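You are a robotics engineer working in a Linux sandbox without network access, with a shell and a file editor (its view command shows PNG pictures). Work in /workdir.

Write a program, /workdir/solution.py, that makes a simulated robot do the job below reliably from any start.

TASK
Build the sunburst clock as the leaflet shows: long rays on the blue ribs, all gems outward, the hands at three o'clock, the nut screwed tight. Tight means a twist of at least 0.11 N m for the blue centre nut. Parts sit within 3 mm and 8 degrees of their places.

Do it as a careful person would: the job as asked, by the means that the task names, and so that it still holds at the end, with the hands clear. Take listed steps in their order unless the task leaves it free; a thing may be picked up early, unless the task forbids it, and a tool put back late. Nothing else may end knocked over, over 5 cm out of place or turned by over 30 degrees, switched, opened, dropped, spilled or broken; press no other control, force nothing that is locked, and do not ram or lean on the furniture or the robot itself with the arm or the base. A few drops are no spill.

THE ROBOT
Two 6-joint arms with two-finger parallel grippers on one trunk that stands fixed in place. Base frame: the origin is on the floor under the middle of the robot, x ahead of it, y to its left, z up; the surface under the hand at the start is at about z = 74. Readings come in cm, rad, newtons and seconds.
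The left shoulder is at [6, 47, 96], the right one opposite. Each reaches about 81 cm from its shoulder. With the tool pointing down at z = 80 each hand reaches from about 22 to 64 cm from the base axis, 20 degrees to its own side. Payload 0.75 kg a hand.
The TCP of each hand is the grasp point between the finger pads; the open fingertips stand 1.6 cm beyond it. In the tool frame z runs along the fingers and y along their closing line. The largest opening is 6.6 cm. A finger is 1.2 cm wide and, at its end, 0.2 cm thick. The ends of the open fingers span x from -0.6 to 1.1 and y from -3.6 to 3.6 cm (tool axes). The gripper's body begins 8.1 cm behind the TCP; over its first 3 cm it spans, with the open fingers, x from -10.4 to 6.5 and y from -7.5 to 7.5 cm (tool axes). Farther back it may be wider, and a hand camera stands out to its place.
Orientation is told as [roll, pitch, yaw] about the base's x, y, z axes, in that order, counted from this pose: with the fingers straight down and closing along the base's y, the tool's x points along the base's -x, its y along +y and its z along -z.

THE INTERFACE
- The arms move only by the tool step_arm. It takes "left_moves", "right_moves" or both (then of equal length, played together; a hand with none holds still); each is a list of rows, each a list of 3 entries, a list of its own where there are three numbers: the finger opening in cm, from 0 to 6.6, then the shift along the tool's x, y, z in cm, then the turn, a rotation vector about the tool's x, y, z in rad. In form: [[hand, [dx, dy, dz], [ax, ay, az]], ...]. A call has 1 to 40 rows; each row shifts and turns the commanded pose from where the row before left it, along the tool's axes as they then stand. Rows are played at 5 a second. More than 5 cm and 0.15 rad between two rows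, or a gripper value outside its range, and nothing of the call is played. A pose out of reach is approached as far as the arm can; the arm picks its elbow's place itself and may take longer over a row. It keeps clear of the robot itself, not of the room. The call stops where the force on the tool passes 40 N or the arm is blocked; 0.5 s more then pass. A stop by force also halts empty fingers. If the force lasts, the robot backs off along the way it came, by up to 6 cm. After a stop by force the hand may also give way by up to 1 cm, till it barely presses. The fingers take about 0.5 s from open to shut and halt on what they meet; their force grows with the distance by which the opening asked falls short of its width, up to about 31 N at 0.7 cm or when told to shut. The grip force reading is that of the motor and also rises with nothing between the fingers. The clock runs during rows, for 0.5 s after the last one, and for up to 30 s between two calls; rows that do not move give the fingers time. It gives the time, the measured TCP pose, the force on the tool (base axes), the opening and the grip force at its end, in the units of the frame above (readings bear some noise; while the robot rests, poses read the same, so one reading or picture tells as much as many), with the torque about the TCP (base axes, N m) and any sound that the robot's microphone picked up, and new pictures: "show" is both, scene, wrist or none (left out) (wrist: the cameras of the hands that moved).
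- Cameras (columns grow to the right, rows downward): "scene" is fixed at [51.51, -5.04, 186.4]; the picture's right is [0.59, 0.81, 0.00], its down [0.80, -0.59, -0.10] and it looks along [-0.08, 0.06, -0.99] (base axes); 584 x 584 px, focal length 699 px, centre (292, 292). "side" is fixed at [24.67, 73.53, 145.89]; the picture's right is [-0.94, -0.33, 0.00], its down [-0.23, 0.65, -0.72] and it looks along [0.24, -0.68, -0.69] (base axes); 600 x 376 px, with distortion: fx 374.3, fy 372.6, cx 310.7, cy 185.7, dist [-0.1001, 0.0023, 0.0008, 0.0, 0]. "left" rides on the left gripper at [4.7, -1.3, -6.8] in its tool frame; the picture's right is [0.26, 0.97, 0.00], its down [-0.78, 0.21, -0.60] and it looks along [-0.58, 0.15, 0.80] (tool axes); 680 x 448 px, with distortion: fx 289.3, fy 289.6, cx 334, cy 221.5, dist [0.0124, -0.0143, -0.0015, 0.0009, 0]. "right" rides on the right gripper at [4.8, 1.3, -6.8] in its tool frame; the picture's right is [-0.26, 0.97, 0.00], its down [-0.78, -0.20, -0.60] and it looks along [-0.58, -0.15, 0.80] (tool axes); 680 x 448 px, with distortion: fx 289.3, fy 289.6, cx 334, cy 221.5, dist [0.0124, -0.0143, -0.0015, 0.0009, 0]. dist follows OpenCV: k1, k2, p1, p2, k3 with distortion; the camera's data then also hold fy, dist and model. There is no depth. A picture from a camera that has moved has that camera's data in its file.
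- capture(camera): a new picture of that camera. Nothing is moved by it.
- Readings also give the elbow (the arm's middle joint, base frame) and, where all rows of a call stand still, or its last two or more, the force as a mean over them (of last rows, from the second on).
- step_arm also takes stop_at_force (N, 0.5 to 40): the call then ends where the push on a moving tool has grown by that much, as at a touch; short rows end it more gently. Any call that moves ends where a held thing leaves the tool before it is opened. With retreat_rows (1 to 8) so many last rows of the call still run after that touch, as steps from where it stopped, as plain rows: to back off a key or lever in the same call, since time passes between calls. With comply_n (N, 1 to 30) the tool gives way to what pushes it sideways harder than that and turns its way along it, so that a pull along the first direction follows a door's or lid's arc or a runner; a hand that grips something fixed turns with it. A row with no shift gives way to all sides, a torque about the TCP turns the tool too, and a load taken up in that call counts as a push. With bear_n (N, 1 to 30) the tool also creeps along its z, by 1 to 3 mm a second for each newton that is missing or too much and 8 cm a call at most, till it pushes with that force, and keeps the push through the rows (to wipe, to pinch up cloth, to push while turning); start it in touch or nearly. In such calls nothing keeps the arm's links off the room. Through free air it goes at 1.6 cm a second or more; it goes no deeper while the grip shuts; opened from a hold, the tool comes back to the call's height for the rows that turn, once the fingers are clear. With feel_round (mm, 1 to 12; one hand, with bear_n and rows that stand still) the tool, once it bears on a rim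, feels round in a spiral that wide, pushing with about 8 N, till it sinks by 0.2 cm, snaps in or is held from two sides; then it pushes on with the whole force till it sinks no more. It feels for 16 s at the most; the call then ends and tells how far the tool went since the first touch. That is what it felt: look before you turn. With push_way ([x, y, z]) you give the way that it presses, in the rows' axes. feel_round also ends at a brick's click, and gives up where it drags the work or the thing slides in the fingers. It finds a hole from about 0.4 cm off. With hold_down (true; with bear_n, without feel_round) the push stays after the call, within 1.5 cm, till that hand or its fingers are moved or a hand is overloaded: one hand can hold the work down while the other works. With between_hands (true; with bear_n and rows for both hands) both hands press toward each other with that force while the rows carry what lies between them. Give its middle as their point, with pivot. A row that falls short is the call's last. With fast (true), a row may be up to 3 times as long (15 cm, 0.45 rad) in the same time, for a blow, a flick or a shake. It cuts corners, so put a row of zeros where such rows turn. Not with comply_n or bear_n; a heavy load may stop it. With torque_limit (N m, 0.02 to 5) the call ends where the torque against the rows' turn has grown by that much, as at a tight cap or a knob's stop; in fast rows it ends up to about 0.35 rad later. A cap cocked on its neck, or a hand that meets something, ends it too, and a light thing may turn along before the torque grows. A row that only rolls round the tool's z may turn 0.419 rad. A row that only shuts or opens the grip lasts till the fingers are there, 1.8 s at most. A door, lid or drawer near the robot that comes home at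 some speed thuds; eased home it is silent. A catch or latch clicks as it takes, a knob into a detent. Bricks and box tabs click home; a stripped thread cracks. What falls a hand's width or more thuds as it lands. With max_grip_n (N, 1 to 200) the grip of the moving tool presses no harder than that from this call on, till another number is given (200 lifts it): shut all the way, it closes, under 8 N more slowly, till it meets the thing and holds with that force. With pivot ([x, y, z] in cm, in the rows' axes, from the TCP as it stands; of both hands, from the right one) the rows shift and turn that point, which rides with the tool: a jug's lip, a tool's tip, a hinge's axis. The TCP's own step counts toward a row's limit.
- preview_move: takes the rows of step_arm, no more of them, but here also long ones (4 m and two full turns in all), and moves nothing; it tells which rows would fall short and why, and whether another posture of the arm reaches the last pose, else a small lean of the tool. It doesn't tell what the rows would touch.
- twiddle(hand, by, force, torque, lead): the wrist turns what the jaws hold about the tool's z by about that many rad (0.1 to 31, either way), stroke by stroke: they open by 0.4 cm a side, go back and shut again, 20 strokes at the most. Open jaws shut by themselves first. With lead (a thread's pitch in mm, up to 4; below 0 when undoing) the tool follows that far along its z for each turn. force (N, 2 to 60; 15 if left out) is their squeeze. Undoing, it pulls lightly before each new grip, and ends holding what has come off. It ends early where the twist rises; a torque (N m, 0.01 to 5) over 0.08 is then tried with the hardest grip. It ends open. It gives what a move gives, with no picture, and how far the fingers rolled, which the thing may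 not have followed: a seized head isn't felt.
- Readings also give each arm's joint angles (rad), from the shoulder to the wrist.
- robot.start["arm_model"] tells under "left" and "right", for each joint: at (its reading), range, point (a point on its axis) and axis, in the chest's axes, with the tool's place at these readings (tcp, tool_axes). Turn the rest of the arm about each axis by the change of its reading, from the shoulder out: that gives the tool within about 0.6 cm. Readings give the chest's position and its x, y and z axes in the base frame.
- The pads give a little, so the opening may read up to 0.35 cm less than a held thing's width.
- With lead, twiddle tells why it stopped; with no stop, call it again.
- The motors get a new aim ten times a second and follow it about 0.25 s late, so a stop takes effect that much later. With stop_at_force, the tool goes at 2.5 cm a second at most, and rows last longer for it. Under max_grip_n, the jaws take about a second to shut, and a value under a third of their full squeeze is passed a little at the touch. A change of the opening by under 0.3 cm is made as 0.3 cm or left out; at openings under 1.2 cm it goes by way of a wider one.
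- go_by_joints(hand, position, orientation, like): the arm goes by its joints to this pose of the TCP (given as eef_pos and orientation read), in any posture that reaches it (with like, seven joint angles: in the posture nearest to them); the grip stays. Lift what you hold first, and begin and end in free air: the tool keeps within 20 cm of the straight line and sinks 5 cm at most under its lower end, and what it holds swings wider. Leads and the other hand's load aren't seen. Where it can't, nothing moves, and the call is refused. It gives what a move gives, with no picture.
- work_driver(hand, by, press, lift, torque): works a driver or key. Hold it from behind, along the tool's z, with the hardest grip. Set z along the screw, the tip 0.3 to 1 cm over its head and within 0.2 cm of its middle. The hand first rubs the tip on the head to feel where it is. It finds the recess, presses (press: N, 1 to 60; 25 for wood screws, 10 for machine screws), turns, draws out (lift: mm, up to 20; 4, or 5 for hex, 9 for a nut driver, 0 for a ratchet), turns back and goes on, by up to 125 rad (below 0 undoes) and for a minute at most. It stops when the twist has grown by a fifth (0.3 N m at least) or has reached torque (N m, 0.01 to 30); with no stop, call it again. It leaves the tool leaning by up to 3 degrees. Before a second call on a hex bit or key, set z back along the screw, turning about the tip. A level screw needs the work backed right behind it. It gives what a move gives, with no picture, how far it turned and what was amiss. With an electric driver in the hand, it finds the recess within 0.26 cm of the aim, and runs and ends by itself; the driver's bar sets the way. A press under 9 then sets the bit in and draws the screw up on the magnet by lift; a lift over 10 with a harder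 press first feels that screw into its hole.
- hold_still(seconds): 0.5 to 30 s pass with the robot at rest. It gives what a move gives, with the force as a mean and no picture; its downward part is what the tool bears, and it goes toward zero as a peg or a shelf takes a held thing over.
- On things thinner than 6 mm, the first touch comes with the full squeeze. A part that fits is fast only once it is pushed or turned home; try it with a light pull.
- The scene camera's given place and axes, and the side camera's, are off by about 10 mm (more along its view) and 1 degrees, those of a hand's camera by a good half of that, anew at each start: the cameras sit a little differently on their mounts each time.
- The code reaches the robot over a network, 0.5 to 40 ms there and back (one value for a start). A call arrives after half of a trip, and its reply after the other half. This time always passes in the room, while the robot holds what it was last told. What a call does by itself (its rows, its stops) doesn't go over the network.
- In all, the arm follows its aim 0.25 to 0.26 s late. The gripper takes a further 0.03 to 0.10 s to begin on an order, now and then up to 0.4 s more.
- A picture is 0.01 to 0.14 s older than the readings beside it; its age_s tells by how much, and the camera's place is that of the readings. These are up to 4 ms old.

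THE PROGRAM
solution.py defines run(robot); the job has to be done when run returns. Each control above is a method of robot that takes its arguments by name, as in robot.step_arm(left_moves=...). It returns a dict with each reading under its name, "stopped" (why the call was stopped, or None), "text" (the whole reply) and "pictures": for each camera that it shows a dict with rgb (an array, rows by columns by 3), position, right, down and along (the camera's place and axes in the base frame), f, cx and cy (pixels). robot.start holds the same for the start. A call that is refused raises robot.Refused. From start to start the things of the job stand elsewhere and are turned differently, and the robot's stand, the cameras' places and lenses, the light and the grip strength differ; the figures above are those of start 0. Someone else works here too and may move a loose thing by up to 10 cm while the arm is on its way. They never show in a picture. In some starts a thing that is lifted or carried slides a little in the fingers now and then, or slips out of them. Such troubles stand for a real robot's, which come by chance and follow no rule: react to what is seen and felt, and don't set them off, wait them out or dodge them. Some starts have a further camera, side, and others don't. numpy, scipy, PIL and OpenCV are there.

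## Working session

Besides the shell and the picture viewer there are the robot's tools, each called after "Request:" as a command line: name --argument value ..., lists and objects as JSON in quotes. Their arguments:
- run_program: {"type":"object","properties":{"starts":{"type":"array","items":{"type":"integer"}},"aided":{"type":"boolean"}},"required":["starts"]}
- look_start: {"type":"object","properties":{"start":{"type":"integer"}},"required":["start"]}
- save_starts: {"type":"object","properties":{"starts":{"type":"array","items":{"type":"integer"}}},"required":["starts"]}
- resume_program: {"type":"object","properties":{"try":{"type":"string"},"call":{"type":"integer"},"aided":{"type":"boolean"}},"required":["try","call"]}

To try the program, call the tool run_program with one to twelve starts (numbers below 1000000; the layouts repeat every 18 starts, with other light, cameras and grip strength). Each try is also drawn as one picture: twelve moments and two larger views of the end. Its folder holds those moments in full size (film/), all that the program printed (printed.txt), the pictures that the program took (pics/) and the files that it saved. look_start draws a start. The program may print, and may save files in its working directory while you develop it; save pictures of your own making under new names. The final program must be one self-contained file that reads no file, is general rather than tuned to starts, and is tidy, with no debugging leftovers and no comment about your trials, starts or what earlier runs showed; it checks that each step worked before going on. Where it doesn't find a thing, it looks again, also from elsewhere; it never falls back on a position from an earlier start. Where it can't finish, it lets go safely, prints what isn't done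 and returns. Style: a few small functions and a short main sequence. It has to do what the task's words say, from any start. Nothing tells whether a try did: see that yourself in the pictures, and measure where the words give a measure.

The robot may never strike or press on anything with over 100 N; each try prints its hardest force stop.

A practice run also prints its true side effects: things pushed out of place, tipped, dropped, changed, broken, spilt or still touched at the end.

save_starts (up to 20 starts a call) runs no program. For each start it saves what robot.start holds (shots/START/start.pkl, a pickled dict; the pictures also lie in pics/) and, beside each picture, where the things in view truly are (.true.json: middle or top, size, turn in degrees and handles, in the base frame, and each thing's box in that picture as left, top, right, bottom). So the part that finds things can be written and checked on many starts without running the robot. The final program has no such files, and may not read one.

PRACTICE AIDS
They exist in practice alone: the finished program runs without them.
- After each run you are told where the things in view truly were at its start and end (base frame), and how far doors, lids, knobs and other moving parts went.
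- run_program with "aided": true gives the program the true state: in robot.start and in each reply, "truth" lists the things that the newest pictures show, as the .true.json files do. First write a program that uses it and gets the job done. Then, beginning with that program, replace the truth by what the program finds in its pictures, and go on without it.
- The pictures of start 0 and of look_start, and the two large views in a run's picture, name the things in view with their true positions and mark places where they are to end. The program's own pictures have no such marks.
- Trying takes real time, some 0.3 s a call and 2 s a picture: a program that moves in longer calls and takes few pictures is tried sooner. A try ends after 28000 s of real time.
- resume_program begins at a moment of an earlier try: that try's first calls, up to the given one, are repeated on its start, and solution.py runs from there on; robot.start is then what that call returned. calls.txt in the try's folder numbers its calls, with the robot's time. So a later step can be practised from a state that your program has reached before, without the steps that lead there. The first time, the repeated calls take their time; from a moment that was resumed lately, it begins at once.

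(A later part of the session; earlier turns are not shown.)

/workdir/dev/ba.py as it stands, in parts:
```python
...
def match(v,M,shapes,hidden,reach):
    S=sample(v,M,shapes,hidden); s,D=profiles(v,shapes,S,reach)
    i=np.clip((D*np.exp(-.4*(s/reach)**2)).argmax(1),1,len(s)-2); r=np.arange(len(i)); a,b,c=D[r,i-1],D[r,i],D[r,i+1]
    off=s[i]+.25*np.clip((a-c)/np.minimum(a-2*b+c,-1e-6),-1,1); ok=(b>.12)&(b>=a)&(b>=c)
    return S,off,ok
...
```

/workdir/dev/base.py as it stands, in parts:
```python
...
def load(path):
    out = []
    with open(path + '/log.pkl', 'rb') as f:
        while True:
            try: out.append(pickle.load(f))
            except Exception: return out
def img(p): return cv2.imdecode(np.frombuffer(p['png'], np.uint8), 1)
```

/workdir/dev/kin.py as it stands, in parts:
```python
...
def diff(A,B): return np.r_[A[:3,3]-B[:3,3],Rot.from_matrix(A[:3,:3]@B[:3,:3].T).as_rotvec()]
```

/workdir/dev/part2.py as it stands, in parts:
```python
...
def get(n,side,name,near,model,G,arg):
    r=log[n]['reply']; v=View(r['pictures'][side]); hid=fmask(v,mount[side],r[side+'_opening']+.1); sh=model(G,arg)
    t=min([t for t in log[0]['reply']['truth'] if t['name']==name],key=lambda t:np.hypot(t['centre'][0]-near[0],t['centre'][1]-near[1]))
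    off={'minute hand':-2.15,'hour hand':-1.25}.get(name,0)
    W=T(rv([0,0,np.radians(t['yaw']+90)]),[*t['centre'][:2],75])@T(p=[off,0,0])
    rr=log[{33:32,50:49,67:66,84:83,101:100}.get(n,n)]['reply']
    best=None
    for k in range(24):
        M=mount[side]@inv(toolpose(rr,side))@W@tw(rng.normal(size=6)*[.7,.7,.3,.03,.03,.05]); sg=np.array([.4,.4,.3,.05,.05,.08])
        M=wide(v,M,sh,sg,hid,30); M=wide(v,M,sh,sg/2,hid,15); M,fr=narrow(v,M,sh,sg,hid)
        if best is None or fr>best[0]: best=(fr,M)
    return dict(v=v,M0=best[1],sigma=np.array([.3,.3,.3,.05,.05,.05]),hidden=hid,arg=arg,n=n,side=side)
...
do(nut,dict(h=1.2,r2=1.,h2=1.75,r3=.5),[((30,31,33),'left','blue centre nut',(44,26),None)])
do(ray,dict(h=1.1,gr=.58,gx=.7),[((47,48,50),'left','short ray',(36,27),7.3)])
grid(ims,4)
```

View /workdir/pics/m.png

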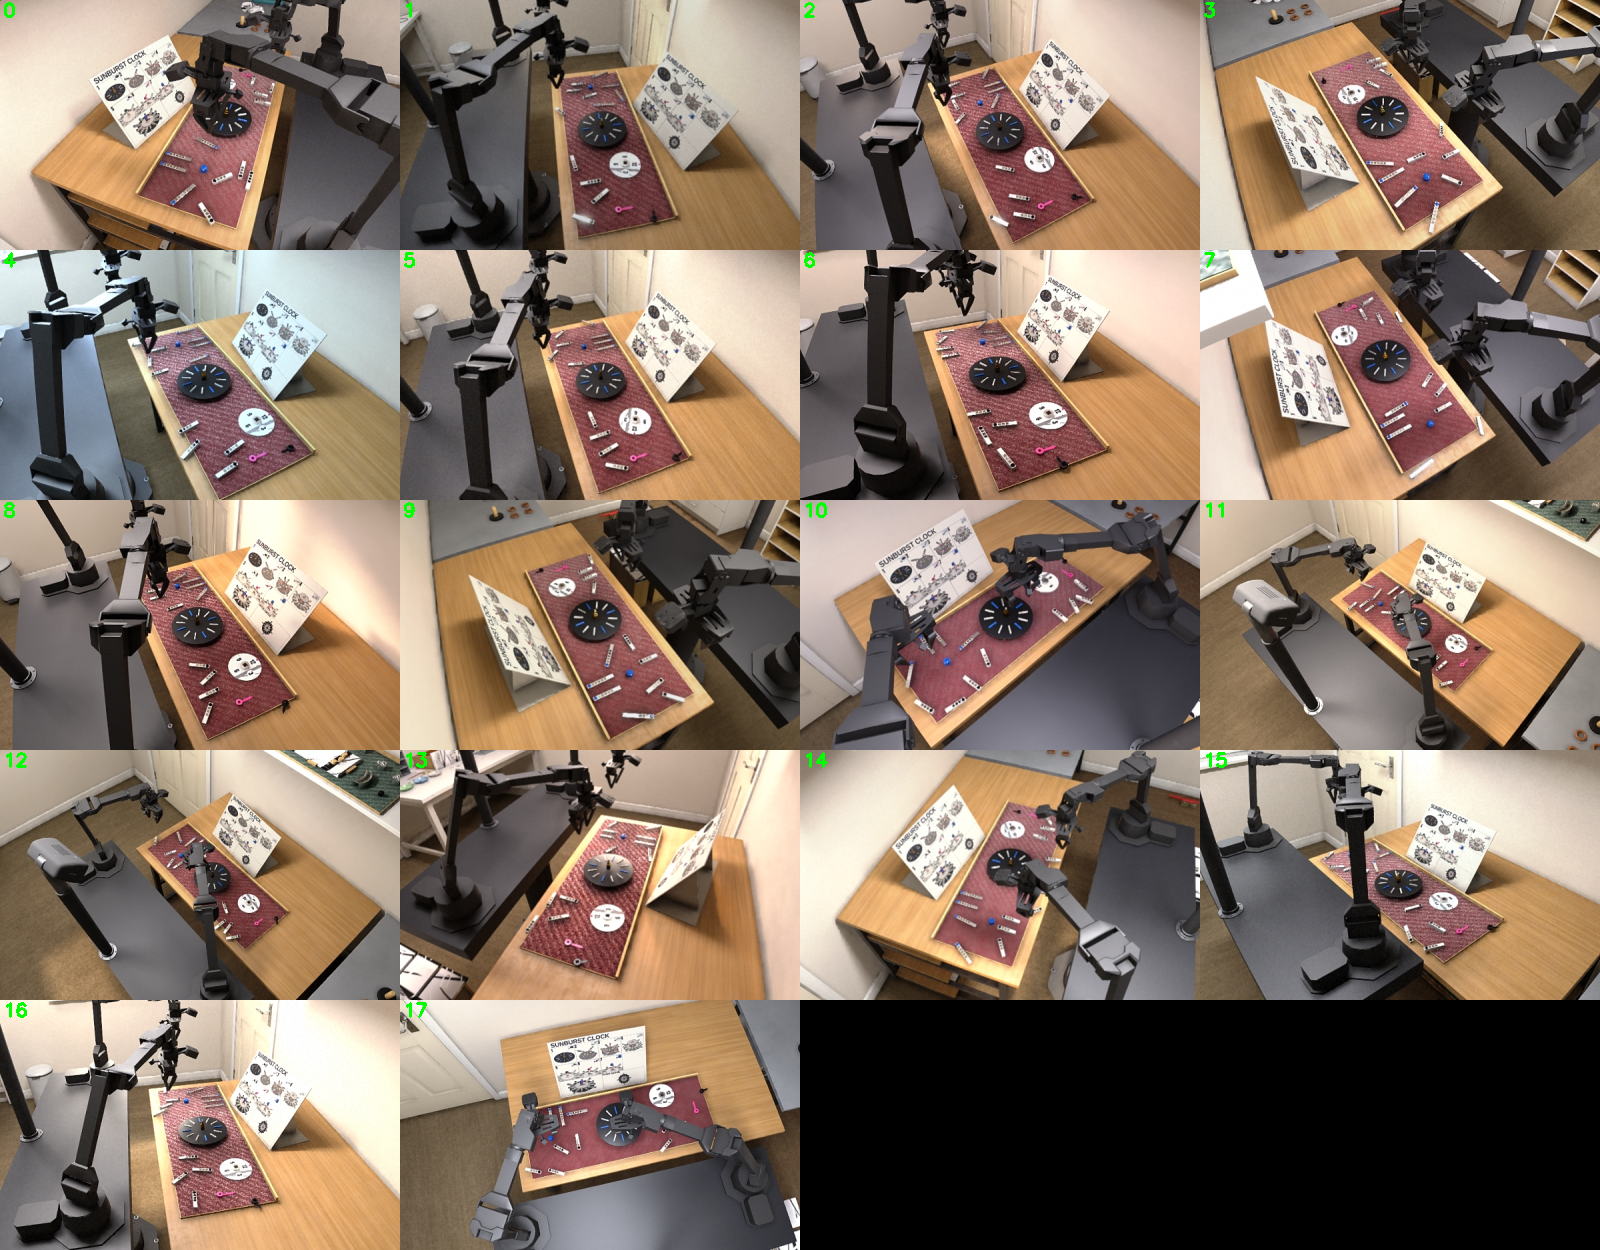

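```bash
mkdir -p /workdir/src; cd /workdir/src; cat > a_geom.py <<'E'
"""Builds the sunburst clock: long rays, short rays, dial, hour hand, minute hand, nut.

The scene camera tells roughly where things lie. Each hand's camera is calibrated on the bare
clock body, then measures every part before it is gripped, in the grip, and on its seat.
Units are cm and rad; a pose is a 4x4 matrix, a twist a shift and a rotation vector.
"""
from dataclasses import dataclass, field
from itertools import count, product

import cv2
import numpy as np
from numpy.linalg import inv, norm
from scipy.optimize import least_squares, linear_sum_assignment
from scipy.spatial.transform import Rotation

random = np.random.default_rng(0)


class Stuck(Exception):
    """The job cannot go on."""


# ---------------------------------------------------------------- poses

def pose(*values):
    """The pose of a twist, given as an array (or a stack of them) or as its first numbers."""
    t = np.asarray(values[0]) if np.ndim(values[0]) else np.pad(values, (0, 6 - len(values)))
    m = np.tile(np.eye(4), t.shape[:-1] + (1, 1))
    m[..., :3, :3] = Rotation.from_rotvec(t[..., 3:]).as_matrix()
    m[..., :3, 3] = t[..., :3]
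    return m


def twist(m):
    return np.concatenate([m[..., :3, 3], Rotation.from_matrix(m[..., :3, :3]).as_rotvec()], -1)


def turn(x=0.0, y=0.0, z=0.0):
    return pose(0, 0, 0, x, y, z)


def raised(m, height):
    return pose(0, 0, height) @ m


def apply(m, points):
    return points @ np.swapaxes(m[..., :3, :3], -1, -2) + m[..., None, :3, 3]


# ---------------------------------------------------------------- what things look like
# A shape is a convex point set and the mix of red, green and blue in which it outshines what
# borders on it (None: it only hides). Later shapes cover earlier ones.

PALE, GREY, BRIGHT = (-1, 1, 1), (-1.5, 1.5, 0), (0, 0, 1)
DARK, BLUE, PINK = (-1, 0, 0), (-1, 0, 1), (0.3, -1.3, 1)


def box(xs, ys, zs):
    return np.array(list(product(xs, ys, zs)), float)


def rings(*radii_and_heights, sides=24, x=0.0):
    angles = np.arange(sides) * 2 * np.pi / sides
    return np.array([[x + r * np.cos(a), r * np.sin(a), z]
                     for r, z in radii_and_heights for a in angles])


def ray_shapes(length, tiles, gem_colour):
    ends, sides, top = (-length / 2, length / 2), (-0.65, 0.65), 0.58
    starts = np.linspace(ends[0] + 2.56, ends[1] - 2.43, tiles)
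    return [(box(ends, sides, (-top, top)), GREY), (box(ends, sides, [top]), PALE),
            *[(box((x, x + 0.9), (-0.45, 0.45), [top + 0.05]), DARK) for x in starts],
            (rings((0.59, top + 0.05), (0.3, 0.92), sides=12, x=ends[1] - 0.72), gem_colour)]


def hand_shapes(length, colour):
    faces = (0.05, 0.3)
    pointer = np.vstack([box([1], (-0.3, 0.3), faces), box([length - 1.2], (-0.46, 0.46), faces),
                         box([length], [0], faces)])
    return [(pointer, colour), (rings((1.1, 0), (1.1, 0.9)), colour)]


def finger_shapes(opening):
    """The two fingers in the tool frame; only their tapered ends are known well."""
    def cut(z):
        along = (1.6 - z) / 3.1
        return box((-0.16 - 1.075 * along, 0.83 + 0.628 * along),
                   opening / 2 + np.array([0.007 + 0.291 * along, 0.167 + 1.34 * along]), [z])
    return [(np.vstack([cut(low), cut(high)]) * [1, side, 1], colour)
            for low, high, colour in ((1.6, -1.5, DARK), (-1.4, -5.5, None)) for side in (-1, 1)]


RIB = np.vstack([box((5.0, 8.6), (-0.246, 0.246), (0, 0.56)), box((5.21, 8.39), (-0.03, 0.03), [0.78])])
POST_TOP, DISK_RADIUS, DISK_HEIGHT, MAT_HEIGHT = 5.4, 10.46, 2.3, 1.0
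CLOCK = [(rings((DISK_RADIUS, 0), (DISK_RADIUS, -0.5), sides=48), GREY),
         *[(apply(turn(z=hour * np.pi / 6), RIB), BRIGHT if hour % 3 else BLUE) for hour in range(12)],
         (np.vstack([box((-0.7, 0.7), (-0.7, 0.7), (0, 2.5)), rings((0.3, POST_TOP), sides=8)]), None)]


@dataclass(eq=False)
class Kind:
    """A kind of part. Its frame has x toward the gem, the 12 or the pointer, and z up."""
    name: str
    shapes: list
    width: float       # between the fingers
    floor: float       # height of the face that the fingertips have to stay above
    seats: list        # where it ends, in the clock's frame
    entry: float       # height over its seat at which it first meets the rib or the post
    headings: tuple    # ways that the hand may face when it grips
    offsets: tuple = (0.0,)   # places along x where it may be gripped

    @property
    def bottom(self):
        return min(points[:, 2].min() for points, _ in self.shapes)


def ray_kind(name, length, tiles, gem_colour, hours):
    seats = [turn(z=hour * np.pi / 6) @ pose(4.2 + length / 2, 0, 0.58) for hour in hours]
    return Kind(name, ray_shapes(length, tiles, gem_colour), 1.3, -0.58, seats, 0.8, (0, np.pi), (-2, -1, 0, 1))


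ANY_WAY = tuple(np.radians(np.arange(0, 360, 15)))
ALONG_POINTER = tuple(a for a in ANY_WAY if abs(np.cos(a)) > 0.7)
LONG = ray_kind("long ray", 9.8, 5, BLUE, (0, 3, 6, 9))
SHORT = ray_kind("short ray", 7.3, 3, DARK, (1, 2, 4, 5, 7, 8, 10, 11))
DIAL = Kind("dial", [(rings((6, 0), (6, 0.4)), PALE), (rings((0.3, 0.45), (0.15, 0.65), sides=8, x=5.5), PINK),
                     (rings((1.55, 1.5)), DARK)], 3.1, 0.4, [pose(0, 0, 1.15)], 4.25, ANY_WAY)
HOUR = Kind("hour hand", hand_shapes(3.6, DARK), 2.2, 0, [pose(0, 0, 2.65, 0, 0, -np.pi / 2)], 2.75, ALONG_POINTER)
MINUTE = Kind("minute hand", hand_shapes(5.4, PINK), 2.2, 0, [pose(0, 0, 3.55)], 1.85, ALONG_POINTER)
NUT = Kind("nut", [(rings((1.2, 0), (1.2, 1.4), (1.0, 1.7), (0.5, 2.2), sides=12), BLUE)], 2.35, 0,
           [pose(0, 0, 4.5)], 0.9, ANY_WAY[1::2])
ORDER = (LONG, SHORT, DIAL, HOUR, MINUTE, NUT)


@dataclass(eq=False)
class Part:
    kind: Kind
    pose: np.ndarray


E
cat > b_vision.py <<'E'
# ---------------------------------------------------------------- seeing

def camera_place(picture):
    axes = np.array([picture["right"], picture["down"], picture["along"]]).T
    return pose(*picture["position"], *Rotation.from_matrix(axes).as_rotvec())


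def fill(canvas, corners, value):
    hull = cv2.convexHull(np.clip(corners * 16, -1e5, 1e5).round().astype(np.int32))
    cv2.fillConvexPoly(canvas, hull, value, shift=4)


class View:
    """An undistorted picture and its camera's place. A fourth layer marks the usable pixels."""

    def __init__(self, picture, place):
        self.place, self.f, self.centre = place, picture["f"], np.array([picture["cx"], picture["cy"]])
        lens = np.array([[self.f, 0, picture["cx"]], [0, picture.get("fy", self.f), picture["cy"]], [0, 0, 1]])
        ideal = lens.copy()
        ideal[1, 1] = self.f
        image = np.dstack([picture["rgb"], np.ones(picture["rgb"].shape[:2])]).astype(np.float32)
        self.image = cv2.undistort(image, lens, np.array(picture.get("dist", np.zeros(5))), None, ideal)

    def project(self, points):
        seen = apply(inv(self.place), points)
        return seen[..., :2] / np.maximum(seen[..., 2:], 0.3) * self.f + self.centre

    def hide(self, shapes, frame):
        mask = np.zeros(self.image.shape[:2], np.uint8)
        for points, _ in shapes:
            fill(mask, self.project(apply(frame, points)), 1)
        self.image[cv2.dilate(mask, np.ones((5, 5))) > 0, 3] = 0
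        return self

    def from_above(self, xs, ys, z):
        """The picture as it falls on a level plane; rows follow y and columns x."""
        grid = np.stack(np.broadcast_arrays(xs[None], ys[:, None], z), -1)
        return pixels(self.image, self.project(grid))


def pixels(image, spots):
    return cv2.remap(image, spots.astype(np.float32), None, cv2.INTER_LINEAR)


class Outline:
    """Spots along the visible edges of some shapes in one view, and how they move with a twist."""

    def __init__(self, view, shapes, frame, spacing):
        layers, found = np.full(view.image.shape[:2], -1, np.float32), []
        for layer, (points, colour) in enumerate(shapes):
            corners = view.project(apply(frame, points))
            fill(layers, corners, layer)
            loop = cv2.convexHull(corners.astype(np.float32), returnPoints=False)[:, 0]
            loop = np.r_[loop, loop[0]]
            sides = np.diff(corners[loop], axis=0)
            run = np.r_[0, np.cumsum(norm(sides, axis=1))]
            if colour:
                at = np.linspace(0, run[-1], 2 * int(np.clip(run[-1] / spacing, 8, 150)) + 1)[1::2]
                found.append(np.c_[np.array([np.interp(at, run, axis) for axis in points[loop].T]).T,
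                                   sides[np.searchsorted(run, at) - 1, ::-1] * [1, -1],
                                   np.tile([*colour, layer], (len(at), 1))])
        points, normals, colours, layer = np.split(np.vstack(found), [3, 5, 8], axis=1)
        normals = normals / (norm(normals, axis=1, keepdims=True) + 1e-9)
        spots = view.project(apply(frame, points))
        near = spots + np.multiply.outer([-1.5, 1.5, 3], normals)
        keep = ((pixels(layers, near) <= layer.T) & (pixels(view.image, near)[..., 3] > 0.9)).all(0)
        keep[0] |= not keep.any()
        self.view, self.spots, self.normals = view, spots[keep], normals[keep]
        self.colours = colours[keep].astype(np.float32)
        self.flow = (view.project(apply(frame @ pose(1e-4 * np.eye(6)), points[keep])) - self.spots) / 1e-4
        self.across = (self.flow * self.normals).sum(-1).T

    def contrast(self, moves, blur):
        """The step in colour across each spot, after each of some moves in the picture."""
        image = cv2.blur(self.view.image, (2 * blur + 1,) * 2)
        inner, outer = (pixels(image, moves + (self.spots + side * (blur + 0.5) * self.normals)) for side in (-1, 1))
        return np.einsum("mnc,nc->mn", (inner - outer)[..., :3], self.colours) * (inner[..., 3] * outer[..., 3]) ** 2

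    def on_edge(self):
        before, here, after = self.contrast(np.multiply.outer([-2.5, 0, 2.5], self.normals), 1)
        return (here > 12) & (here > before) & (here > after)


@dataclass
class Fit:
    pose: np.ndarray
    support: float            # share of the outline that lies on an edge of the right colour
    score: float
    information: np.ndarray   # inverse covariance of the pose's twist


def fit(views, shapes, guess, sigma, reach):
    """Moves a guessed pose, uncertain by the twist sigma or reach pixels, till the outlines match."""
    sigma, best = np.array(sigma), np.zeros((1, 6))
    for scale in np.geomspace(reach, 0.15, int(3 * np.log(reach / 0.15))):
        outlines = [Outline(view, shapes, guess @ pose(best[0]), 4 + scale) for view in views]
        across = np.vstack([o.across for o in outlines])
        spread = inv(6 * across.T @ across / len(across) / scale ** 2 + np.diag(2 / sigma ** 2))
        size = 600 if scale > 1 else 200
        trials = np.vstack([best, best[random.integers(len(best), size=size)]
                            + random.normal(size=(size, 6)) @ np.linalg.cholesky(spread).T])
        scores = -2 * ((trials / sigma) ** 2).sum(1)
        for o in outlines:
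            steps = o.contrast(np.tensordot(trials - best[0], o.flow, 1), max(1, round(scale / 2)))
            scores += np.arcsinh(np.maximum(steps, -10) / 20).sum(1) * (1 + scale / 4)
        best = trials[np.argsort(-scores)[:20 if scale > 1 else 5]]
    on_edge = np.concatenate([o.on_edge() for o in outlines])
    return Fit(guess @ pose(best[0]), on_edge.sum() / max(len(on_edge), 20), scores.max(),
               across[on_edge].T @ across[on_edge] / 1.5 ** 2)


def search(view, shapes, centre, half, cell, turns=np.radians(np.arange(0, 360, 5))):
    """Level poses round centre at which the shapes match the picture, as (score, pose), best first."""
    xs, ys = (centre[i] + np.arange(-half[i], half[i], cell) for i in (0, 1))
    size = int(max(norm(points[:, :2], axis=1).max() for points, _ in shapes) / cell) + 1
    scores, total = np.zeros((len(turns), len(ys), len(xs)), np.float32), 0
    for colour in {colour for _, colour in shapes if colour}:
        group = [points for points, c in shapes if c == colour]
        plan = view.from_above(xs, ys, centre[2] + np.vstack(group)[:, 2].mean())
        slope = np.gradient(cv2.GaussianBlur(plan[..., :3] @ np.float32(colour), (0, 0), 0.7))
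        slope = slope / (np.hypot(*slope) + 8) * cv2.erode(plan[..., 3], None)
        inflow = -np.gradient(slope[0], axis=0) - np.gradient(slope[1], axis=1)
        edge = sum(cv2.arcLength(cv2.convexHull(np.float32(p[:, :2] / cell)), True) for p in group)
        total += edge ** 0.5
        for layer, angle in zip(scores, turns):
            mask = np.zeros((8 * size + 4,) * 2, np.float32)
            for points in group:
                fill(mask, 4 * (apply(turn(z=angle), points)[:, :2] / cell + size) + 1.5, 1)
            mask = cv2.resize(mask, None, fx=0.25, fy=0.25, interpolation=cv2.INTER_AREA)
            layer += cv2.filter2D(inflow, -1, mask, borderType=cv2.BORDER_CONSTANT) / edge ** 0.5
    top = scores.max(0)
    peaks = sorted(np.argwhere(top == cv2.dilate(top, np.ones((5, 5)))), key=lambda p: -top[tuple(p)])
    return [(top[j, i] / total, pose(xs[i], ys[j], centre[2], 0, 0, turns[scores[:, j, i].argmax()]))
            for j, i in peaks[:150]]


E
cat > c_arm.py <<'E'
# ---------------------------------------------------------------- moving

DOWN = turn(y=np.pi)
REACH = 60.2   # of the wrist from the shoulder, just short of a straight elbow


class Arm:
    """One arm. Its readings are off by a fixed angle at each joint, found by calibration."""

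    def __init__(self, robot, side):
        model = robot.start["arm_model"][side]
        shoulder, elbow, wrist = np.array(model["point"])[[1, 3, 5]]
        self.links = norm([elbow - shoulder, wrist - elbow, model["tcp"] - wrist], axis=1)
        self.shoulder = shoulder + robot.start["chest position"]
        self.robot, self.side, self.opening = robot, side, 6.6
        self.take(robot.start)
        self.aim, self.offsets = self.joints, np.zeros(6)
        self.mount = inv(self.forward(self.joints)) @ camera_place(robot.start["pictures"][side])
        self.home = pose(20, 68 * np.sign(shoulder[1]), 105) @ DOWN

    def forward(self, q):
        upper, fore = (Rotation.from_euler("ZY", np.stack([q[..., 0], a], -1)) for a in (q[..., 1], q[..., 1] + q[..., 2]))
        hand = fore * Rotation.from_euler("ZYZ", q[..., 3:])
        tcp = self.shoulder + sum(r.apply([0, 0, length]) for r, length in zip((upper, fore, hand), self.links))
        return pose(np.concatenate([tcp, hand.as_rotvec()], -1))

    def wrist(self, tool):
        return tool[..., :3, 3] - self.links[2] * tool[..., :3, 2] - self.shoulder

    def inverse(self, tool):
        """Joint angles for a tool pose, or for the nearest one in reach."""
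        wrist, (upper, fore, _) = self.wrist(tool), self.links
        x, y, z = wrist.T
        span = np.minimum(norm(wrist, axis=-1), REACH)
        first, second = (np.arccos((a * a + span ** 2 - b * b) / (2 * a * span)) for a, b in ((upper, fore), (fore, upper)))
        swing, slope = np.arctan2(y, x), np.arccos(np.clip(z / span, -1, 1))
        hand = Rotation.from_euler("ZY", np.stack([swing, slope + second], -1)).inv() * Rotation.from_matrix(tool[..., :3, :3])
        return np.concatenate([np.stack([swing, slope - first, first + second], -1), hand.as_euler("ZYZ")], -1)

    def take(self, reply):
        angles = Rotation.from_euler("xyz", reply[self.side + "_orientation"]).as_rotvec()
        self.reply, self.width = reply, reply[self.side + "_opening"]
        self.joints = self.inverse(pose(*reply[self.side + "_eef_pos"], *angles) @ DOWN)

    @property
    def tool(self):
        return self.forward(self.joints + self.offsets)


E
cd ../dev; cat > t1.py <<'E'
import sys,time,json,glob; sys.path.insert(0,'/workdir/dev')
import base, ba, pickle
exec(''.join(open(f'/workdir/src/{f}.py').read() for f in ('a_geom','b_vision','c_arm')))
class R: pass
def pic(p): return {**p,'rgb':base.img(p)[...,::-1]} if 'png' in p else p
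def start(r): return {**r,'pictures':{k:pic(p) for k,p in r['pictures'].items()}}
def truth(s):
    th={}
    for f in sorted(glob.glob(f'/workdir/shots/{s%18}/pics/*.true.json')):
        for t in json.load(open(f))['things']: th[(t['name'],tuple(t['centre']))]=t
    return list(th.values())
NAME={'long ray':LONG,'short ray':SHORT,'clock dial':DIAL,'hour hand':HOUR,'minute hand':MINUTE,'blue centre nut':NUT}
if __name__=='__main__':
  for s in (0,3,4,12):
    log=base.load(f'/workdir/runs/005_start{s}'); rb=R(); rb.start=start(log[0]['reply'])
    for side in ('left','right'):
        a=Arm(rb,side); print(a.links,a.joints,rb.start[side+'_joint angles'],twist(a.forward(a.joints))[:3],rb.start[side+'_eef_pos'])
    p=pic(log[3]['reply']['pictures']['scene']); v=View(p,camera_place(p)); t=time.time()
    c=search(v,CLOCK,(46,0,77.3),(25,35),.25,np.radians(np.arange(-45,45,3))); print(time.time()-t,[(round(a,2),twist(b)[[0,1,5]]) for a,b in c[:3]])
    f=fit([v],CLOCK,c[0][1],(.5,.5,2,.02,.02,.05),4); print(twist(f.pose),f.support,time.time()-t)
    for kind in ORDER:
        t=time.time(); c=search(v,kind.shapes,(c[0][1][0,3]*0+f.pose[0,3],f.pose[1,3],75-kind.bottom),(26,56),.25); T=[x for x in truth(s) if NAME[x['name']]==kind]
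        out=[]
        for sc,m in c[:len(T)+4]:
            d=min(T,key=lambda x:norm(m[:2,3]-x['centre'][:2])); out.append(f"{sc:.2f}/{norm(m[:2,3]-d['centre'][:2]):.1f}/{(np.degrees(twist(m)[5])-d['yaw']+90)%360-180:.0f}")
        print(kind.name,round(time.time()-t,1),' '.join(out))
E
python3 t1.py
```

```text
[30.583 30.002 19.972] [-0.47   0.24   1.378  0.001  1.538 -0.467] [0.471, 0.045, 0.0, 1.574, -0.002, 1.538, 0.468] [ 38.96  30.24 104.31] [38.96, 30.24, 104.31]
[30.582 29.996 19.973] [ 1.09   0.716  0.618 -0.     1.823  1.087] [1.089, 0.52, 0.0, 0.815, 0.0, 1.824, 1.086] [ 28.62  -3.66 106.13] [28.62, -3.66, 106.13]
0.35009241104125977 [(np.float32(0.61), array([42.75, -1.  ,  0.  ])), (np.float32(0.17), array([40.75 , -0.75 ,  0.262])), (np.float32(0.11), array([50.75 , 21.   , -0.628]))]
[42.825 -0.899 78.051 -0.001 -0.005 -0.009] 0.8448979591836735 0.43018460273742676
long ray 1.3 0.57/0.9/0 0.55/0.8/1 0.54/0.8/0 0.50/0.8/-1 0.47/12.8/160 0.43/11.1/-105 0.42/1.9/-180 0.42/47.4/104
short ray 0.8 0.63/0.9/-1 0.59/1.4/-3 0.57/1.1/-1 0.55/1.2/-1 0.54/1.3/-1 0.51/9.2/-76 0.50/1.0/2 0.50/18.3/-46 0.49/8.9/-76 0.48/18.4/-46 0.48/16.0/-46 0.47/1.0/-2
dial 1.0 0.65/1.1/-1 0.25/16.2/124 0.25/47.4/44 0.25/32.0/29 0.24/46.2/-51
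hour hand 0.3 0.66/1.4/-3 0.54/33.2/47 0.51/95.2/-28 0.51/14.2/-113 0.50/30.3/-113
minute hand 0.3 0.67/3.5/0 0.42/1.1/170 0.37/2.8/-180 0.36/16.4/85 0.36/20.2/-85
nut 0.1 0.89/0.7/15 0.64/67.2/25 0.61/45.4/25 0.59/16.4/5 0.58/50.0/25
[30.588 30.005 19.972] [-0.468  0.138  1.552 -0.001  1.467 -0.468] [0.469, -0.056, 0.0, 1.747, 0.002, 1.466, 0.466] [ 36.08  31.76 102.73] [36.08, 31.76, 102.73]
[30.589 29.997 19.973] [ 1.008  0.972  0.473 -0.002  1.712  1.004] [1.007, 0.775, 0.0, 0.67, 0.0, 1.712, 1.002] [35.25 -0.77 97.03] [35.25, -0.77, 97.03]
0.3344571590423584 [(np.float32(0.73), array([45.25, -2.25,  0.  ])), (np.float32(0.12), array([ 45.5  , -16.25 ,   0.052])), (np.float32(0.11), array([42.25 , -3.   ,  0.419]))]
[45.315 -2.252 77.244 -0.005  0.003  0.002] 0.9947916666666666 0.40793418884277344
long ray 1.3 0.59/3.3/-0 0.56/3.4/3 0.56/3.3/0 0.55/3.4/-4 0.47/44.3/150 0.45/50.5/145 0.43/56.6/-155 0.43/2.4/-180
short ray 0.8 0.61/3.2/0 0.57/3.2/3 0.56/3.2/0 0.55/3.3/0 0.55/3.4/-2 0.55/3.2/2 0.54/10.5/98 0.53/12.0/20 0.53/3.3/0 0.51/9.5/150 0.51/12.0/150 0.50/12.4/98
dial 1.0 0.69/3.2/-1 0.26/26.8/-61 0.24/23.9/-176 0.23/18.8/29 0.23/37.5/24
hour hand 0.3 0.67/3.0/-3 0.58/44.0/-163 0.54/89.1/-58 0.51/46.8/-168 0.51/17.6/7
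minute hand 0.3 0.67/5.4/0 0.44/1.5/170 0.38/1.1/-180 0.36/20.9/95 0.34/21.7/95
nut 0.1 0.86/3.3/-142 0.61/66.6/-132 0.59/2.4/-152 0.58/69.5/-132 0.57/9.5/-157
[30.589 29.998 19.973] [-0.874  0.297  1.192  0.     1.668 -0.872] [0.873, 0.101, 0.0, 1.388, 0.0, 1.669, 0.871] [ 30.73  17.45 107.72] [30.73, 17.45, 107.72]
[30.583 30.008 19.974] [ 0.943  0.655  1.023 -0.001  1.482  0.938] [0.942, 0.459, 0.0, 1.22, 0.002, 1.482, 0.935] [34.25 -8.08 97.07] [34.25, -8.08, 97.07]
0.3467433452606201 [(np.float32(0.7), array([ 53.  , -12.25,   0.  ])), (np.float32(0.19), array([ 51.25 , -11.5  ,   0.262])), (np.float32(0.1), array([59.25 , 10.5  ,  0.262]))]
[ 53.055 -12.405  76.735   0.001   0.003   0.017] 1.0 0.42002344131469727
long ray 1.3 0.56/1.3/0 0.55/1.3/1 0.55/1.2/3 0.55/1.5/-1 0.42/26.7/154 0.39/0.9/-179 0.39/19.3/-179 0.39/0.9/-180
short ray 0.8 0.56/1.7/3 0.53/0.9/5 0.53/0.8/2 0.53/1.5/1 0.52/17.9/-179 0.51/19.3/1 0.50/17.1/1 0.50/1.0/-1 0.50/20.2/1 0.49/19.8/-179 0.49/19.2/-173 0.49/0.9/0
dial 1.0 0.78/0.7/4 0.28/32.1/14 0.26/48.5/-121 0.25/19.8/54 0.24/55.3/-111
hour hand 0.3 0.65/1.3/4 0.50/12.3/144 0.50/51.2/-91 0.46/61.9/94 0.45/63.5/104
minute hand 0.3 0.66/2.3/5 0.46/2.0/175 0.36/3.9/-180 0.32/31.9/-90 0.32/63.0/95
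nut 0.1 0.89/1.5/-166 0.59/60.8/-176 0.57/50.2/-176 0.56/61.5/-171 0.55/70.0/-176
[30.587 30.    19.972] [-0.243  0.087  1.535 -0.001  1.534 -0.243] [0.243, -0.108, 0.0, 1.73, 0.002, 1.534, 0.241] [ 37.39  39.22 104.98] [37.39, 39.22, 104.98]
[30.581 30.005 19.971] [1.023 1.099 0.226 0.001 1.825 1.018] [1.023, 0.913, 0.0, 0.401, 0.0, 1.836, 1.018] [35.24   0.988 97.24 ] [35.26, 1.02, 97.24]
0.3364064693450928 [(np.float32(0.7), array([47.5 ,  3.75,  0.  ])), (np.float32(0.19), array([45.75 ,  4.25 ,  0.262])), (np.float32(0.16), array([49.5  ,  4.   , -0.262]))]
[47.798  3.735 76.497 -0.001  0.014 -0.001] 0.994475138121547 0.38823580741882324
long ray 1.1 0.51/1.0/-3 0.51/1.0/-1 0.51/1.0/-2 0.47/1.0/0 0.44/58.5/87 0.41/58.5/87 0.41/19.5/-161 0.40/49.4/117
short ray 0.7 0.56/0.9/-0 0.55/1.0/0 0.54/0.8/0 0.53/1.0/0 0.53/0.7/-3 0.53/0.9/0 0.51/0.6/3 0.47/0.3/-0 0.47/11.5/88 0.46/15.3/-157 0.45/16.7/60 0.45/17.5/60
dial 0.8 0.78/1.1/-3 0.27/20.7/-13 0.27/32.2/157 0.27/23.1/32 0.26/74.6/-93
hour hand 0.2 0.65/1.6/-5 0.55/59.8/-145 0.54/30.6/-70 0.52/17.9/165 0.50/64.4/15
minute hand 0.3 0.67/3.2/0 0.44/1.0/170 0.36/2.9/-180 0.33/37.6/0 0.32/18.7/100
nut 0.1 0.86/0.9/56 0.59/51.6/66 0.59/66.5/61 0.58/17.1/46 0.56/55.7/41
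```

```bash
cd /workdir/src; cat > c_arm.py <<'E'
# ---------------------------------------------------------------- moving

DOWN = turn(y=np.pi)
REACH = 60.3   # of the wrist from the shoulder, just short of a straight elbow
OPEN = 6.6


class Arm:
    """One arm. Its readings are off by a fixed angle at each joint, which calibration finds."""

    def __init__(self, robot, side):
        model = robot.start["arm_model"][side]
        shoulder, elbow, wrist = np.array(model["point"])[[1, 3, 5]]
        self.links = norm([elbow - shoulder, wrist - elbow, model["tcp"] - wrist], axis=1)
        self.shoulder = shoulder + robot.start["chest position"]
        self.home = pose(20, 68 * np.sign(shoulder[1]), 105) @ DOWN
        self.robot, self.side, self.opening = robot, side, OPEN
        self.read(robot.start)
        self.aim, self.offsets = self.joints, np.zeros(6)
        self.mount = inv(self.tool) @ camera_place(robot.start["pictures"][side])

    def forward(self, q):
        upper, fore = (Rotation.from_euler("ZY", np.stack([q[..., 0], slope], -1))
                       for slope in (q[..., 1], q[..., 1] + q[..., 2]))
        hand = fore * Rotation.from_euler("ZYZ", q[..., 3:])
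        tcp = sum(link.apply([0, 0, length]) for link, length in zip((upper, fore, hand), self.links))
        return pose(np.concatenate([self.shoulder + tcp, hand.as_rotvec()], -1))

    def wrist(self, tool):
        return tool[..., :3, 3] - self.links[2] * tool[..., :3, 2] - self.shoulder

    def inverse(self, tool, reach=REACH):
        """Joint angles for a tool pose, or for the nearest one at that height which is in reach."""
        x, y, z = self.wrist(tool).T
        span = np.minimum(norm([x, y, z], axis=0), reach)
        first, second = (np.arccos(np.minimum((a * a + span ** 2 - b * b) / (2 * a * span), 1))
                         for a, b in (self.links[:2], self.links[1::-1]))
        swing, slope = np.arctan2(y, x), np.arccos(z / span)
        fore = Rotation.from_euler("ZY", np.stack([swing, slope + second], -1))
        hand = (fore.inv() * Rotation.from_matrix(tool[..., :3, :3])).as_euler("ZYZ")
        return np.concatenate([np.stack([swing, slope - first, first + second], -1), hand], -1)

    def strain(self, tools, lift):
        """How awkward tool poses are, and those up to lift above them; far over 20 is impossible."""
        q = self.inverse(tools) - self.offsets
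        span = np.maximum(*(norm(self.wrist(raised(tools, h)), axis=-1) for h in (0, lift)))
        over = np.maximum([span - 59.9, abs(q[..., 5]) - 2.85, q[..., 4] - 2.05, 0.3 - q[..., 4]], 0).sum(0)
        return 20 * (1 + tools[..., 2, 2]) + 0.5 * np.maximum(span - 57, 0) + 200 * over

    def read(self, reply):
        angles = Rotation.from_euler("xyz", reply[self.side + "_orientation"]).as_rotvec()
        self.joints = self.inverse(pose(*reply[self.side + "_eef_pos"], *angles) @ DOWN, np.inf)
        self.reply, self.width = reply, reply[self.side + "_opening"]

    @property
    def tool(self):
        return self.forward(self.joints + self.offsets)

    @property
    def aimed(self):
        return self.forward(self.aim + self.offsets)

    def line(self, start, goal, step):
        """Joint angles along a straight line, the wrist rolling the way round that its range allows."""
        first, last = self.forward(np.array([start, goal]) * [1, 1, 1, 1, 1, 0])
        way = twist(inv(first) @ last)
        for n in count(int(norm(way[:3]) / step) + 2):
            path = self.inverse(first @ pose(np.linspace(0 * way, way, n)))
            path[:, 5] += np.linspace(start[5], goal[5], n)
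            path[0], path[-1] = start, goal
            if norm(self.steps(path)[:, 3:], axis=1).max() < 0.145:
                return path

    def steps(self, path):
        tools = self.forward(path)
        return twist(inv(tools[:-1]) @ tools[1:])

    def move(self, *tools, opening=None, step=4.0, wait=1, **options):
        """Goes through tool poses, then waits some rows. False if the robot stopped on the way."""
        self.opening, steps = self.opening if opening is None else opening, []
        for tool in tools:
            start, self.aim = self.aim, self.inverse(tool) - self.offsets
            steps += self.steps(self.line(start, self.aim, step)).tolist()
        rows = [[self.opening, s[:3], s[3:]] for s in steps + [[0.0] * 6] * wait]
        for i in range(0, len(rows), 40):
            self.read(self.robot.step_arm(**{self.side + "_moves": rows[i:i + 40]}, **options))
            if self.reply["stopped"]:
                self.aim = self.joints
                return False
        return True

    def glide(self, tool, **options):
        """A fine move: allows for how far friction is keeping the tool from its aim."""
        return self.move(tool @ inv(self.tool) @ self.aimed, step=1.0, **options)

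    def grip(self, opening):
        self.move(opening=opening, wait=3)

    def picture(self):
        return self.robot.capture(camera=self.side)["pictures"][self.side]

    def view(self, picture, joints):
        tool = self.forward(joints + self.offsets)
        return View(picture, tool @ self.mount).hide(finger_shapes(self.width + 0.05), tool)

    def look(self):
        return self.view(self.picture(), self.joints)


def gripper_points(opening):
    """Points on the fingers, the camera and the gripper's body, in the tool frame."""
    fingers = [np.linspace(points[:4], points[4:], 4).reshape(-1, 3) for points, _ in finger_shapes(opening)]
    return np.vstack([*fingers, box(np.linspace(2.5, 7.5, 4), np.linspace(-3.5, 3.5, 5), [-5.5]),
                      box(np.linspace(-10.4, 6.5, 11), np.linspace(-7.5, 7.5, 10), [-8.1])])


class Terrain:
    """The height of whatever stands at each place round the clock."""
    CELL = 0.25

    def __init__(self, clock, parts, floor):
        self.corner, self.heights = clock[:2, 3] - (40, 80), np.full((640, 320), floor, np.float32)
        solids = [apply(clock, points) for points, _ in CLOCK]
        solids += [apply(part.pose, points) for part in parts for points, _ in part.kind.shapes]
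        for points in sorted(solids, key=lambda p: p[:, 2].max()):
            fill(self.heights, (points[:, :2] - self.corner) / self.CELL, points[:, 2].max())
        self.heights = cv2.dilate(self.heights, None)

    def depth(self, tools, points):
        """How far the deepest of the points would stick in something, for each tool pose."""
        spots = apply(tools, points)
        i, j = np.clip(((spots[..., :2] - self.corner) / self.CELL).round().astype(int), 0, (319, 639)).T
        return (self.heights[j, i].T - spots[..., 2]).max(-1)


# ---------------------------------------------------------------- calibrating

CLOCK_VIEWS = ((-2.4, 0.45, 0.0), (-1.6, 0.3, 0.7), (-0.8, 0.55, -0.3), (0.0, 0.2, 0.0),
               (0.8, 0.55, 0.3), (1.6, 0.3, -0.7), (2.4, 0.45, 0.0))   # roll, lean, lean's bearing
MOUNT_SIGMA = np.array([0.5, 0.5, 0.5, 0.008, 0.008, 0.008])
OFFSET_SIGMA = np.array([0.03, 0.012, 0.012, 0.06, 0.06, 0.06])


def clock_views(arm, clock):
    ahead = np.arctan2(*(clock[:2, 3] - arm.shoulder[:2])[::-1])
    return [pose(*clock[:3, 3], 0, 0, ahead + bearing) @ turn(y=-lean) @ turn(z=roll - bearing) @ DOWN @ pose(4, 0, -14)
            for roll, lean, bearing in CLOCK_VIEWS]


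def sighting(view, found):
    """A fitted pose in the camera's frame, and the matrix that scales its errors to unit size."""
    covariance = inv(found.information + np.eye(6)) + np.diag([0.03] * 3 + [0.002] * 3) ** 2
    return inv(view.place) @ found.pose, inv(np.linalg.cholesky(covariance))


def sight_fingers(arm, pictures):
    """Finds the tool frame from the hand's camera; in the mean picture only the fingers stay sharp."""
    view = View({**pictures[0], "rgb": np.mean([p["rgb"] for p in pictures], 0)}, arm.mount)
    found = fit([view], finger_shapes(arm.width), np.eye(4), MOUNT_SIGMA, 40)
    if found.support < 0.4:
        raise Stuck(f"the {arm.side} camera does not show the fingers")
    return sighting(view, found)


def adjust(arms, clock, fingers, sightings):
    """Sets the arms' offsets and mounts so that all sightings agree. Returns the clock and the misfits."""
    mounts = {arm: inv(fingers[arm][0]) for arm in arms}

    def errors(x):
        seen = []
        for arm, values in zip(arms, x[4:].reshape(-1, 12)):
            arm.offsets, arm.mount = values[:6], pose(values[6:]) @ mounts[arm]
            joints, poses, scales = map(np.array, zip(*sightings[arm]))
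            cameras = arm.forward(joints + arm.offsets) @ arm.mount
            off = twist(inv(cameras @ poses) @ clock @ pose(*x[:3], 0, 0, x[3]))
            seen += [*np.einsum("nij,nj->ni", scales, off), fingers[arm][1] @ values[6:], arm.offsets / OFFSET_SIGMA]
        return np.r_[np.ravel(seen), x[:4] / (3, 3, 1, 0.05)]

    x = np.zeros(4 + 12 * len(arms))
    for loss in ("soft_l1", "cauchy"):
        x = least_squares(errors, x, loss=loss, f_scale=2, x_scale="jac", max_nfev=30).x
    return clock @ pose(*x[:3], 0, 0, x[3]), norm(errors(x)[:-4].reshape(-1, 6), axis=1)


def calibrate(arms, clock, shots):
    """shots: for each arm, (joint angles, picture) pairs that show the bare clock. Returns its pose."""
    fingers = {arm: sight_fingers(arm, [picture for _, picture in shots[arm]]) for arm in arms}
    for arm in arms:
        arm.mount = inv(fingers[arm][0])
    for sigma, reach in (((3, 3, 2, 0.08, 0.08, 0.08), 50), ((0.5, 0.5, 0.5, 0.02, 0.02, 0.02), 8)):
        sightings = {arm: [] for arm in arms}
        for arm in arms:
            for joints, picture in shots[arm]:
                view = arm.view(picture, joints)
                found = fit([view], CLOCK, clock, sigma, reach)
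                if found.support > 0.55:
                    sightings[arm].append((joints, *sighting(view, found)))
            if len(sightings[arm]) < (2 if reach > 10 else 5):
                raise Stuck(f"the {arm.side} camera does not show the clock well enough")
        clock, misfits = adjust(arms, clock, fingers, sightings)
    return clock


E
cd ../dev; cat > t2.py <<'E'
from t1 import *
import t1
np.set_printoptions(precision=2,suppress=True)
old=t1.fit; olda=t1.adjust
def f2(*a):
    r=old(*a); print('%.2f'%r.support,end=' '); return r
def a2(*a):
    t=time.time(); r=olda(*a); print('\n misfit',r[1],round(time.time()-t,1)); return r
t1.fit=f2; t1.adjust=a2
obs,mounts=pickle.load(open('clk.pkl','rb'))
for s in (0,3,4,12):
    log=base.load(f'/workdir/runs/005_start{s}'); rb=R(); rb.start=start(log[0]['reply'])
    p=pic(log[3]['reply']['pictures']['scene']); v=View(p,camera_place(p))
    c=search(v,CLOCK,(46,0,77.3),(25,35),.25,np.radians(np.arange(-45,45,3)))[0][1]
    arms=[Arm(rb,sd) for sd in ('left','right')]; shots={}; test={}
    for a,n0 in zip(arms,(8,28)):
        L=[]
        for n in range(n0,n0+14):
            a.read(log[n]['reply']); L.append((a.joints,pic(log[n]['reply']['pictures'][a.side])))
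        shots[a]=L[::2]; test[a]=L[1::2]
    t=time.time(); clock=calibrate(arms,c,shots); print(s,twist(clock),time.time()-t)
    for a in arms:
        print(np.degrees(a.offsets),a.mount[:3,3],inv(mounts[s,a.side])[:3,3])
        for q,p in test[a]:
            f=old([a.view(p,q)],CLOCK,clock,(.3,.3,.3,.02,.02,.02),5); e=twist(inv(clock)@f.pose); print('    %.2f'%f.support,e[:3]*10,np.degrees(e[3:]))
E
python3 t2.py
```

```text
0.98 1.00 0.99 0.99 0.96 0.95 0.77 0.90 0.99 0.97 0.62 0.94 0.70 0.90 0.59 0.83 
 misfit [1.16 1.6  1.06 1.66 1.89 0.56 1.14 1.21 0.89 1.76 3.28 1.88 1.57 1.27 2.31 1.25 1.77 0.74] 0.3
0.99 0.99 0.96 0.94 0.77 0.90 0.99 0.97 0.61 0.95 0.71 0.89 0.63 0.83 
 misfit [1.02 1.23 1.13 1.34 1.21 0.45 1.17 1.22 0.86 1.56 3.29 1.48 1.69 1.01 1.87 1.3  1.8  0.74] 0.2
0 [43.51 -1.31 77.13  0.    0.    0.  ] 3.54168438911438
[-0.25 -0.04  0.22  1.19 -0.13  2.42] [ 4.41 -1.62 -7.69] [ 4.44 -1.41 -7.74]
    0.92 [0.03 0.62 0.39] [ 0.31 -0.09 -0.01]
    0.98 [ 0.02  0.02 -0.08] [-0.03  0.02  0.03]
    0.95 [-0.07  0.1   0.15] [ 0.12 -0.01 -0.  ]
    0.96 [ 0.47  0.21 -0.35] [-0.14  0.02  0.  ]
    0.94 [ 0.01 -0.45  0.09] [-0.05  0.12 -0.08]
    0.87 [ 0.02  0.29 -0.05] [-0.21  0.19 -0.1 ]
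    0.95 [-0.05  0.35 -0.34] [ 0.01  0.07 -0.01]
[ 0.48 -0.09  0.02 -0.42 -0.74  2.15] [ 5.35  0.7  -6.88] [ 5.34  0.81 -6.87]
    0.98 [ 0.06 -0.06 -0.15] [ 0.02 -0.2  -0.03]
    0.92 [ 0.13 -0.22  0.02] [-0.02 -0.23  0.06]
    0.78 [ 0.52 -0.09 -0.78] [-0.04 -0.18  0.1 ]
    0.47 [0.15 0.72 0.1 ] [-0.31  0.01 -0.23]
    0.54 [ 0.52  1.72 -0.35] [-0.38  0.12  0.18]
    0.70 [-0.05  0.1  -0.49] [ 0.12 -0.2   0.22]
    0.48 [-0.39  0.13  0.87] [-1.09  0.01 -0.4 ]
1.00 1.00 0.98 0.99 1.00 0.99 0.94 0.99 0.88 0.96 0.60 0.84 0.79 0.79 0.68 0.54 
 misfit [2.87 1.94 2.82 1.39 2.02 1.33 1.92 2.08 0.91 1.13 3.37 2.07 1.91 1.61 2.83 1.73 1.11] 0.3
0.98 0.99 1.00 0.99 0.94 0.99 0.88 0.96 0.59 0.84 0.79 0.78 0.68 0.56 
 misfit [3.24 1.87 3.03 1.07 1.47 1.71 1.91 2.05 0.95 1.35 3.24 1.76 2.33 2.18 2.99 2.55 1.32 1.05] 0.2
3 [49.4  -1.61 77.25  0.    0.   -0.  ] 3.4766035079956055
[ 0.65 -0.17  0.   -1.74 -2.23 -0.43] [ 4.45 -1.35 -6.67] [ 4.45 -1.19 -6.69]
    0.99 [-0.06 -0.19  0.34] [ 0.29  0.1  -0.01]
    0.99 [-0.37 -0.17  0.08] [ 0.32 -0.22  0.09]
    0.96 [ 0.09  0.07 -0.4 ] [-0.1   0.08  0.02]
    0.74 [-0.71 -0.89 -0.68] [ 0.54 -0.42  0.08]
    1.00 [-0.68  0.06 -0.12] [ 0.33 -0.18  0.07]
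    0.88 [-0.35 -0.42  0.32] [-0.07  0.03  0.07]
    0.95 [ 0.16 -0.7   0.4 ] [-0.09  0.27  0.01]
[-0.94 -0.36  0.12  1.71 -1.59  0.62] [ 4.12  0.65 -6.59] [ 4.15  0.68 -6.56]
    0.80 [ 1.43  0.32 -0.29] [ 0.01 -0.13  0.02]
    0.78 [ 0.63 -0.04 -0.58] [ 0.   -0.23  0.01]
    0.57 [0.02 0.93 0.64] [-0.42 -0.13 -0.2 ]
    0.51 [0.41 0.28 0.31] [-0.54 -0.34 -0.35]
    0.49 [-0.03  0.81  0.36] [-0.43 -0.04 -0.18]
    0.52 [0.26 0.1  0.72] [-0.51  0.11 -0.29]
    0.55 [-0.48 -0.16  1.1 ] [-1.16 -0.26 -0.51]
1.00 1.00 0.87 0.79 0.82 0.81 0.84 0.78 0.99 0.96 0.79 0.63 0.72 0.49 0.72 0.96 
 misfit [1.21 1.22 1.5  1.83 1.37 0.81 1.81 1.21 1.86 2.06 2.8  1.31 1.14 3.21 1.46 1.19 0.68] 0.3
0.87 0.78 0.82 0.80 0.84 0.77 0.99 0.96 0.79 0.63 0.73 0.49 0.71 0.97 
 misfit [0.99 1.16 1.42 1.46 0.98 0.81 1.36 1.21 1.85 1.61 3.01 1.27 1.68 2.75 1.64 1.19 0.68] 0.2
4 [ 53.07 -11.34  77.22   0.     0.    -0.01] 3.430394411087036
[-1.62 -0.14  0.38  4.37 -0.07  2.59] [ 4.94 -1.86 -6.12] [ 4.95 -1.86 -6.08]
    0.92 [ 0.13 -0.39 -0.1 ] [-0.4  -0.04 -0.06]
    0.87 [-0.13 -0.22 -0.1 ] [-0.01  0.04 -0.06]
    0.76 [-0.22 -0.28 -0.1 ] [-0.23 -0.01  0.03]
    0.97 [0.21 0.06 0.19] [-0.03 -0.05 -0.09]
    0.78 [ 1.53 -0.42  0.42] [-0.04 -0.01 -0.02]
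    0.93 [ 0.07 -0.05  0.7 ] [ 0.08 -0.16 -0.05]
    0.98 [ 0.64 -0.35  0.86] [-0.06 -0.04 -0.04]
[-0.45 -0.09 -0.11  1.28  1.57  0.04] [ 5.1   1.62 -6.32] [ 5.1   1.61 -6.32]
    0.90 [ 0.3  -0.17 -0.05] [ 0.15 -0.18  0.04]
    0.74 [-0.13  0.3  -0.38] [-0.02  0.03 -0.12]
    0.70 [-0.26  0.27  0.7 ] [-0.43  0.27 -0.06]
    0.54 [ 0.45  0.82 -0.46] [-0.26  0.02 -0.2 ]
    0.63 [-0.53 -0.17  0.45] [-0.62  0.05 -0.15]
    0.94 [-0.17 -0.28 -0.57] [0.17 0.07 0.15]
    0.99 [-0.19 -0.01 -0.54] [0.13 0.21 0.08]
0.98 1.00 0.94 0.97 0.95 0.94 0.73 0.97 0.99 0.99 0.79 0.75 0.68 0.51 0.68 0.57 
 misfit [2.09 1.59 1.12 2.16 3.61 1.47 1.39 0.78 1.76 2.46 1.64 1.4  3.23 3.04 1.45 1.47 2.72] 0.3
0.94 0.98 0.95 0.94 0.73 0.94 1.00 0.99 0.79 0.75 0.69 0.50 0.69 0.56 
 misfit [1.76 1.79 0.95 1.8  3.73 1.72 1.21 0.85 1.77 2.68 1.52 1.74 3.32 2.61 1.47 1.44 2.72] 0.3
12 [49.01  3.7  77.35  0.    0.   -0.  ] 3.777578115463257
[ 1.62 -0.46  0.38 -3.16 -0.5  -2.71] [ 4.71 -0.88 -6.34] [ 4.7  -0.86 -6.31]
    0.87 [0.28 0.46 0.18] [-0.15 -0.24  0.09]
    0.97 [ 0.11  0.65 -0.18] [0.23 0.04 0.1 ]
    0.91 [-0.83 -0.03  0.05] [-0.05 -0.23  0.07]
    0.92 [ 0.44 -0.03 -0.14] [-0.12 -0.21  0.09]
    0.93 [ 0.52  1.21 -1.16] [ 0.07 -0.29  0.22]
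    0.90 [ 0.2  -0.04 -0.87] [0.23 0.12 0.19]
    0.72 [ 0.39 -0.73  0.39] [-0.23  0.33 -0.13]
[-1.49 -0.63  0.2   4.06 -0.63 -7.15] [ 4.88  1.42 -6.15] [ 4.84  1.38 -6.15]
    0.68 [-0.33 -0.72  1.54] [-0.97 -0.15 -0.34]
    0.70 [-0.27 -0.22  0.06] [-0.45 -0.43 -0.19]
    0.78 [-0.25 -0.67 -0.13] [-0.08 -0.21  0.06]
    0.81 [ 0.2  -0.1   0.22] [-0.07 -0.32  0.07]
    0.61 [-0.17  0.22  0.07] [-0.41 -0.23 -0.08]
    0.69 [ 0.14 -0.44 -0.16] [ 0.23 -0.41 -0.02]
    0.56 [-0.01 -0.39  1.25] [-0.96 -0.27 -0.28]
```

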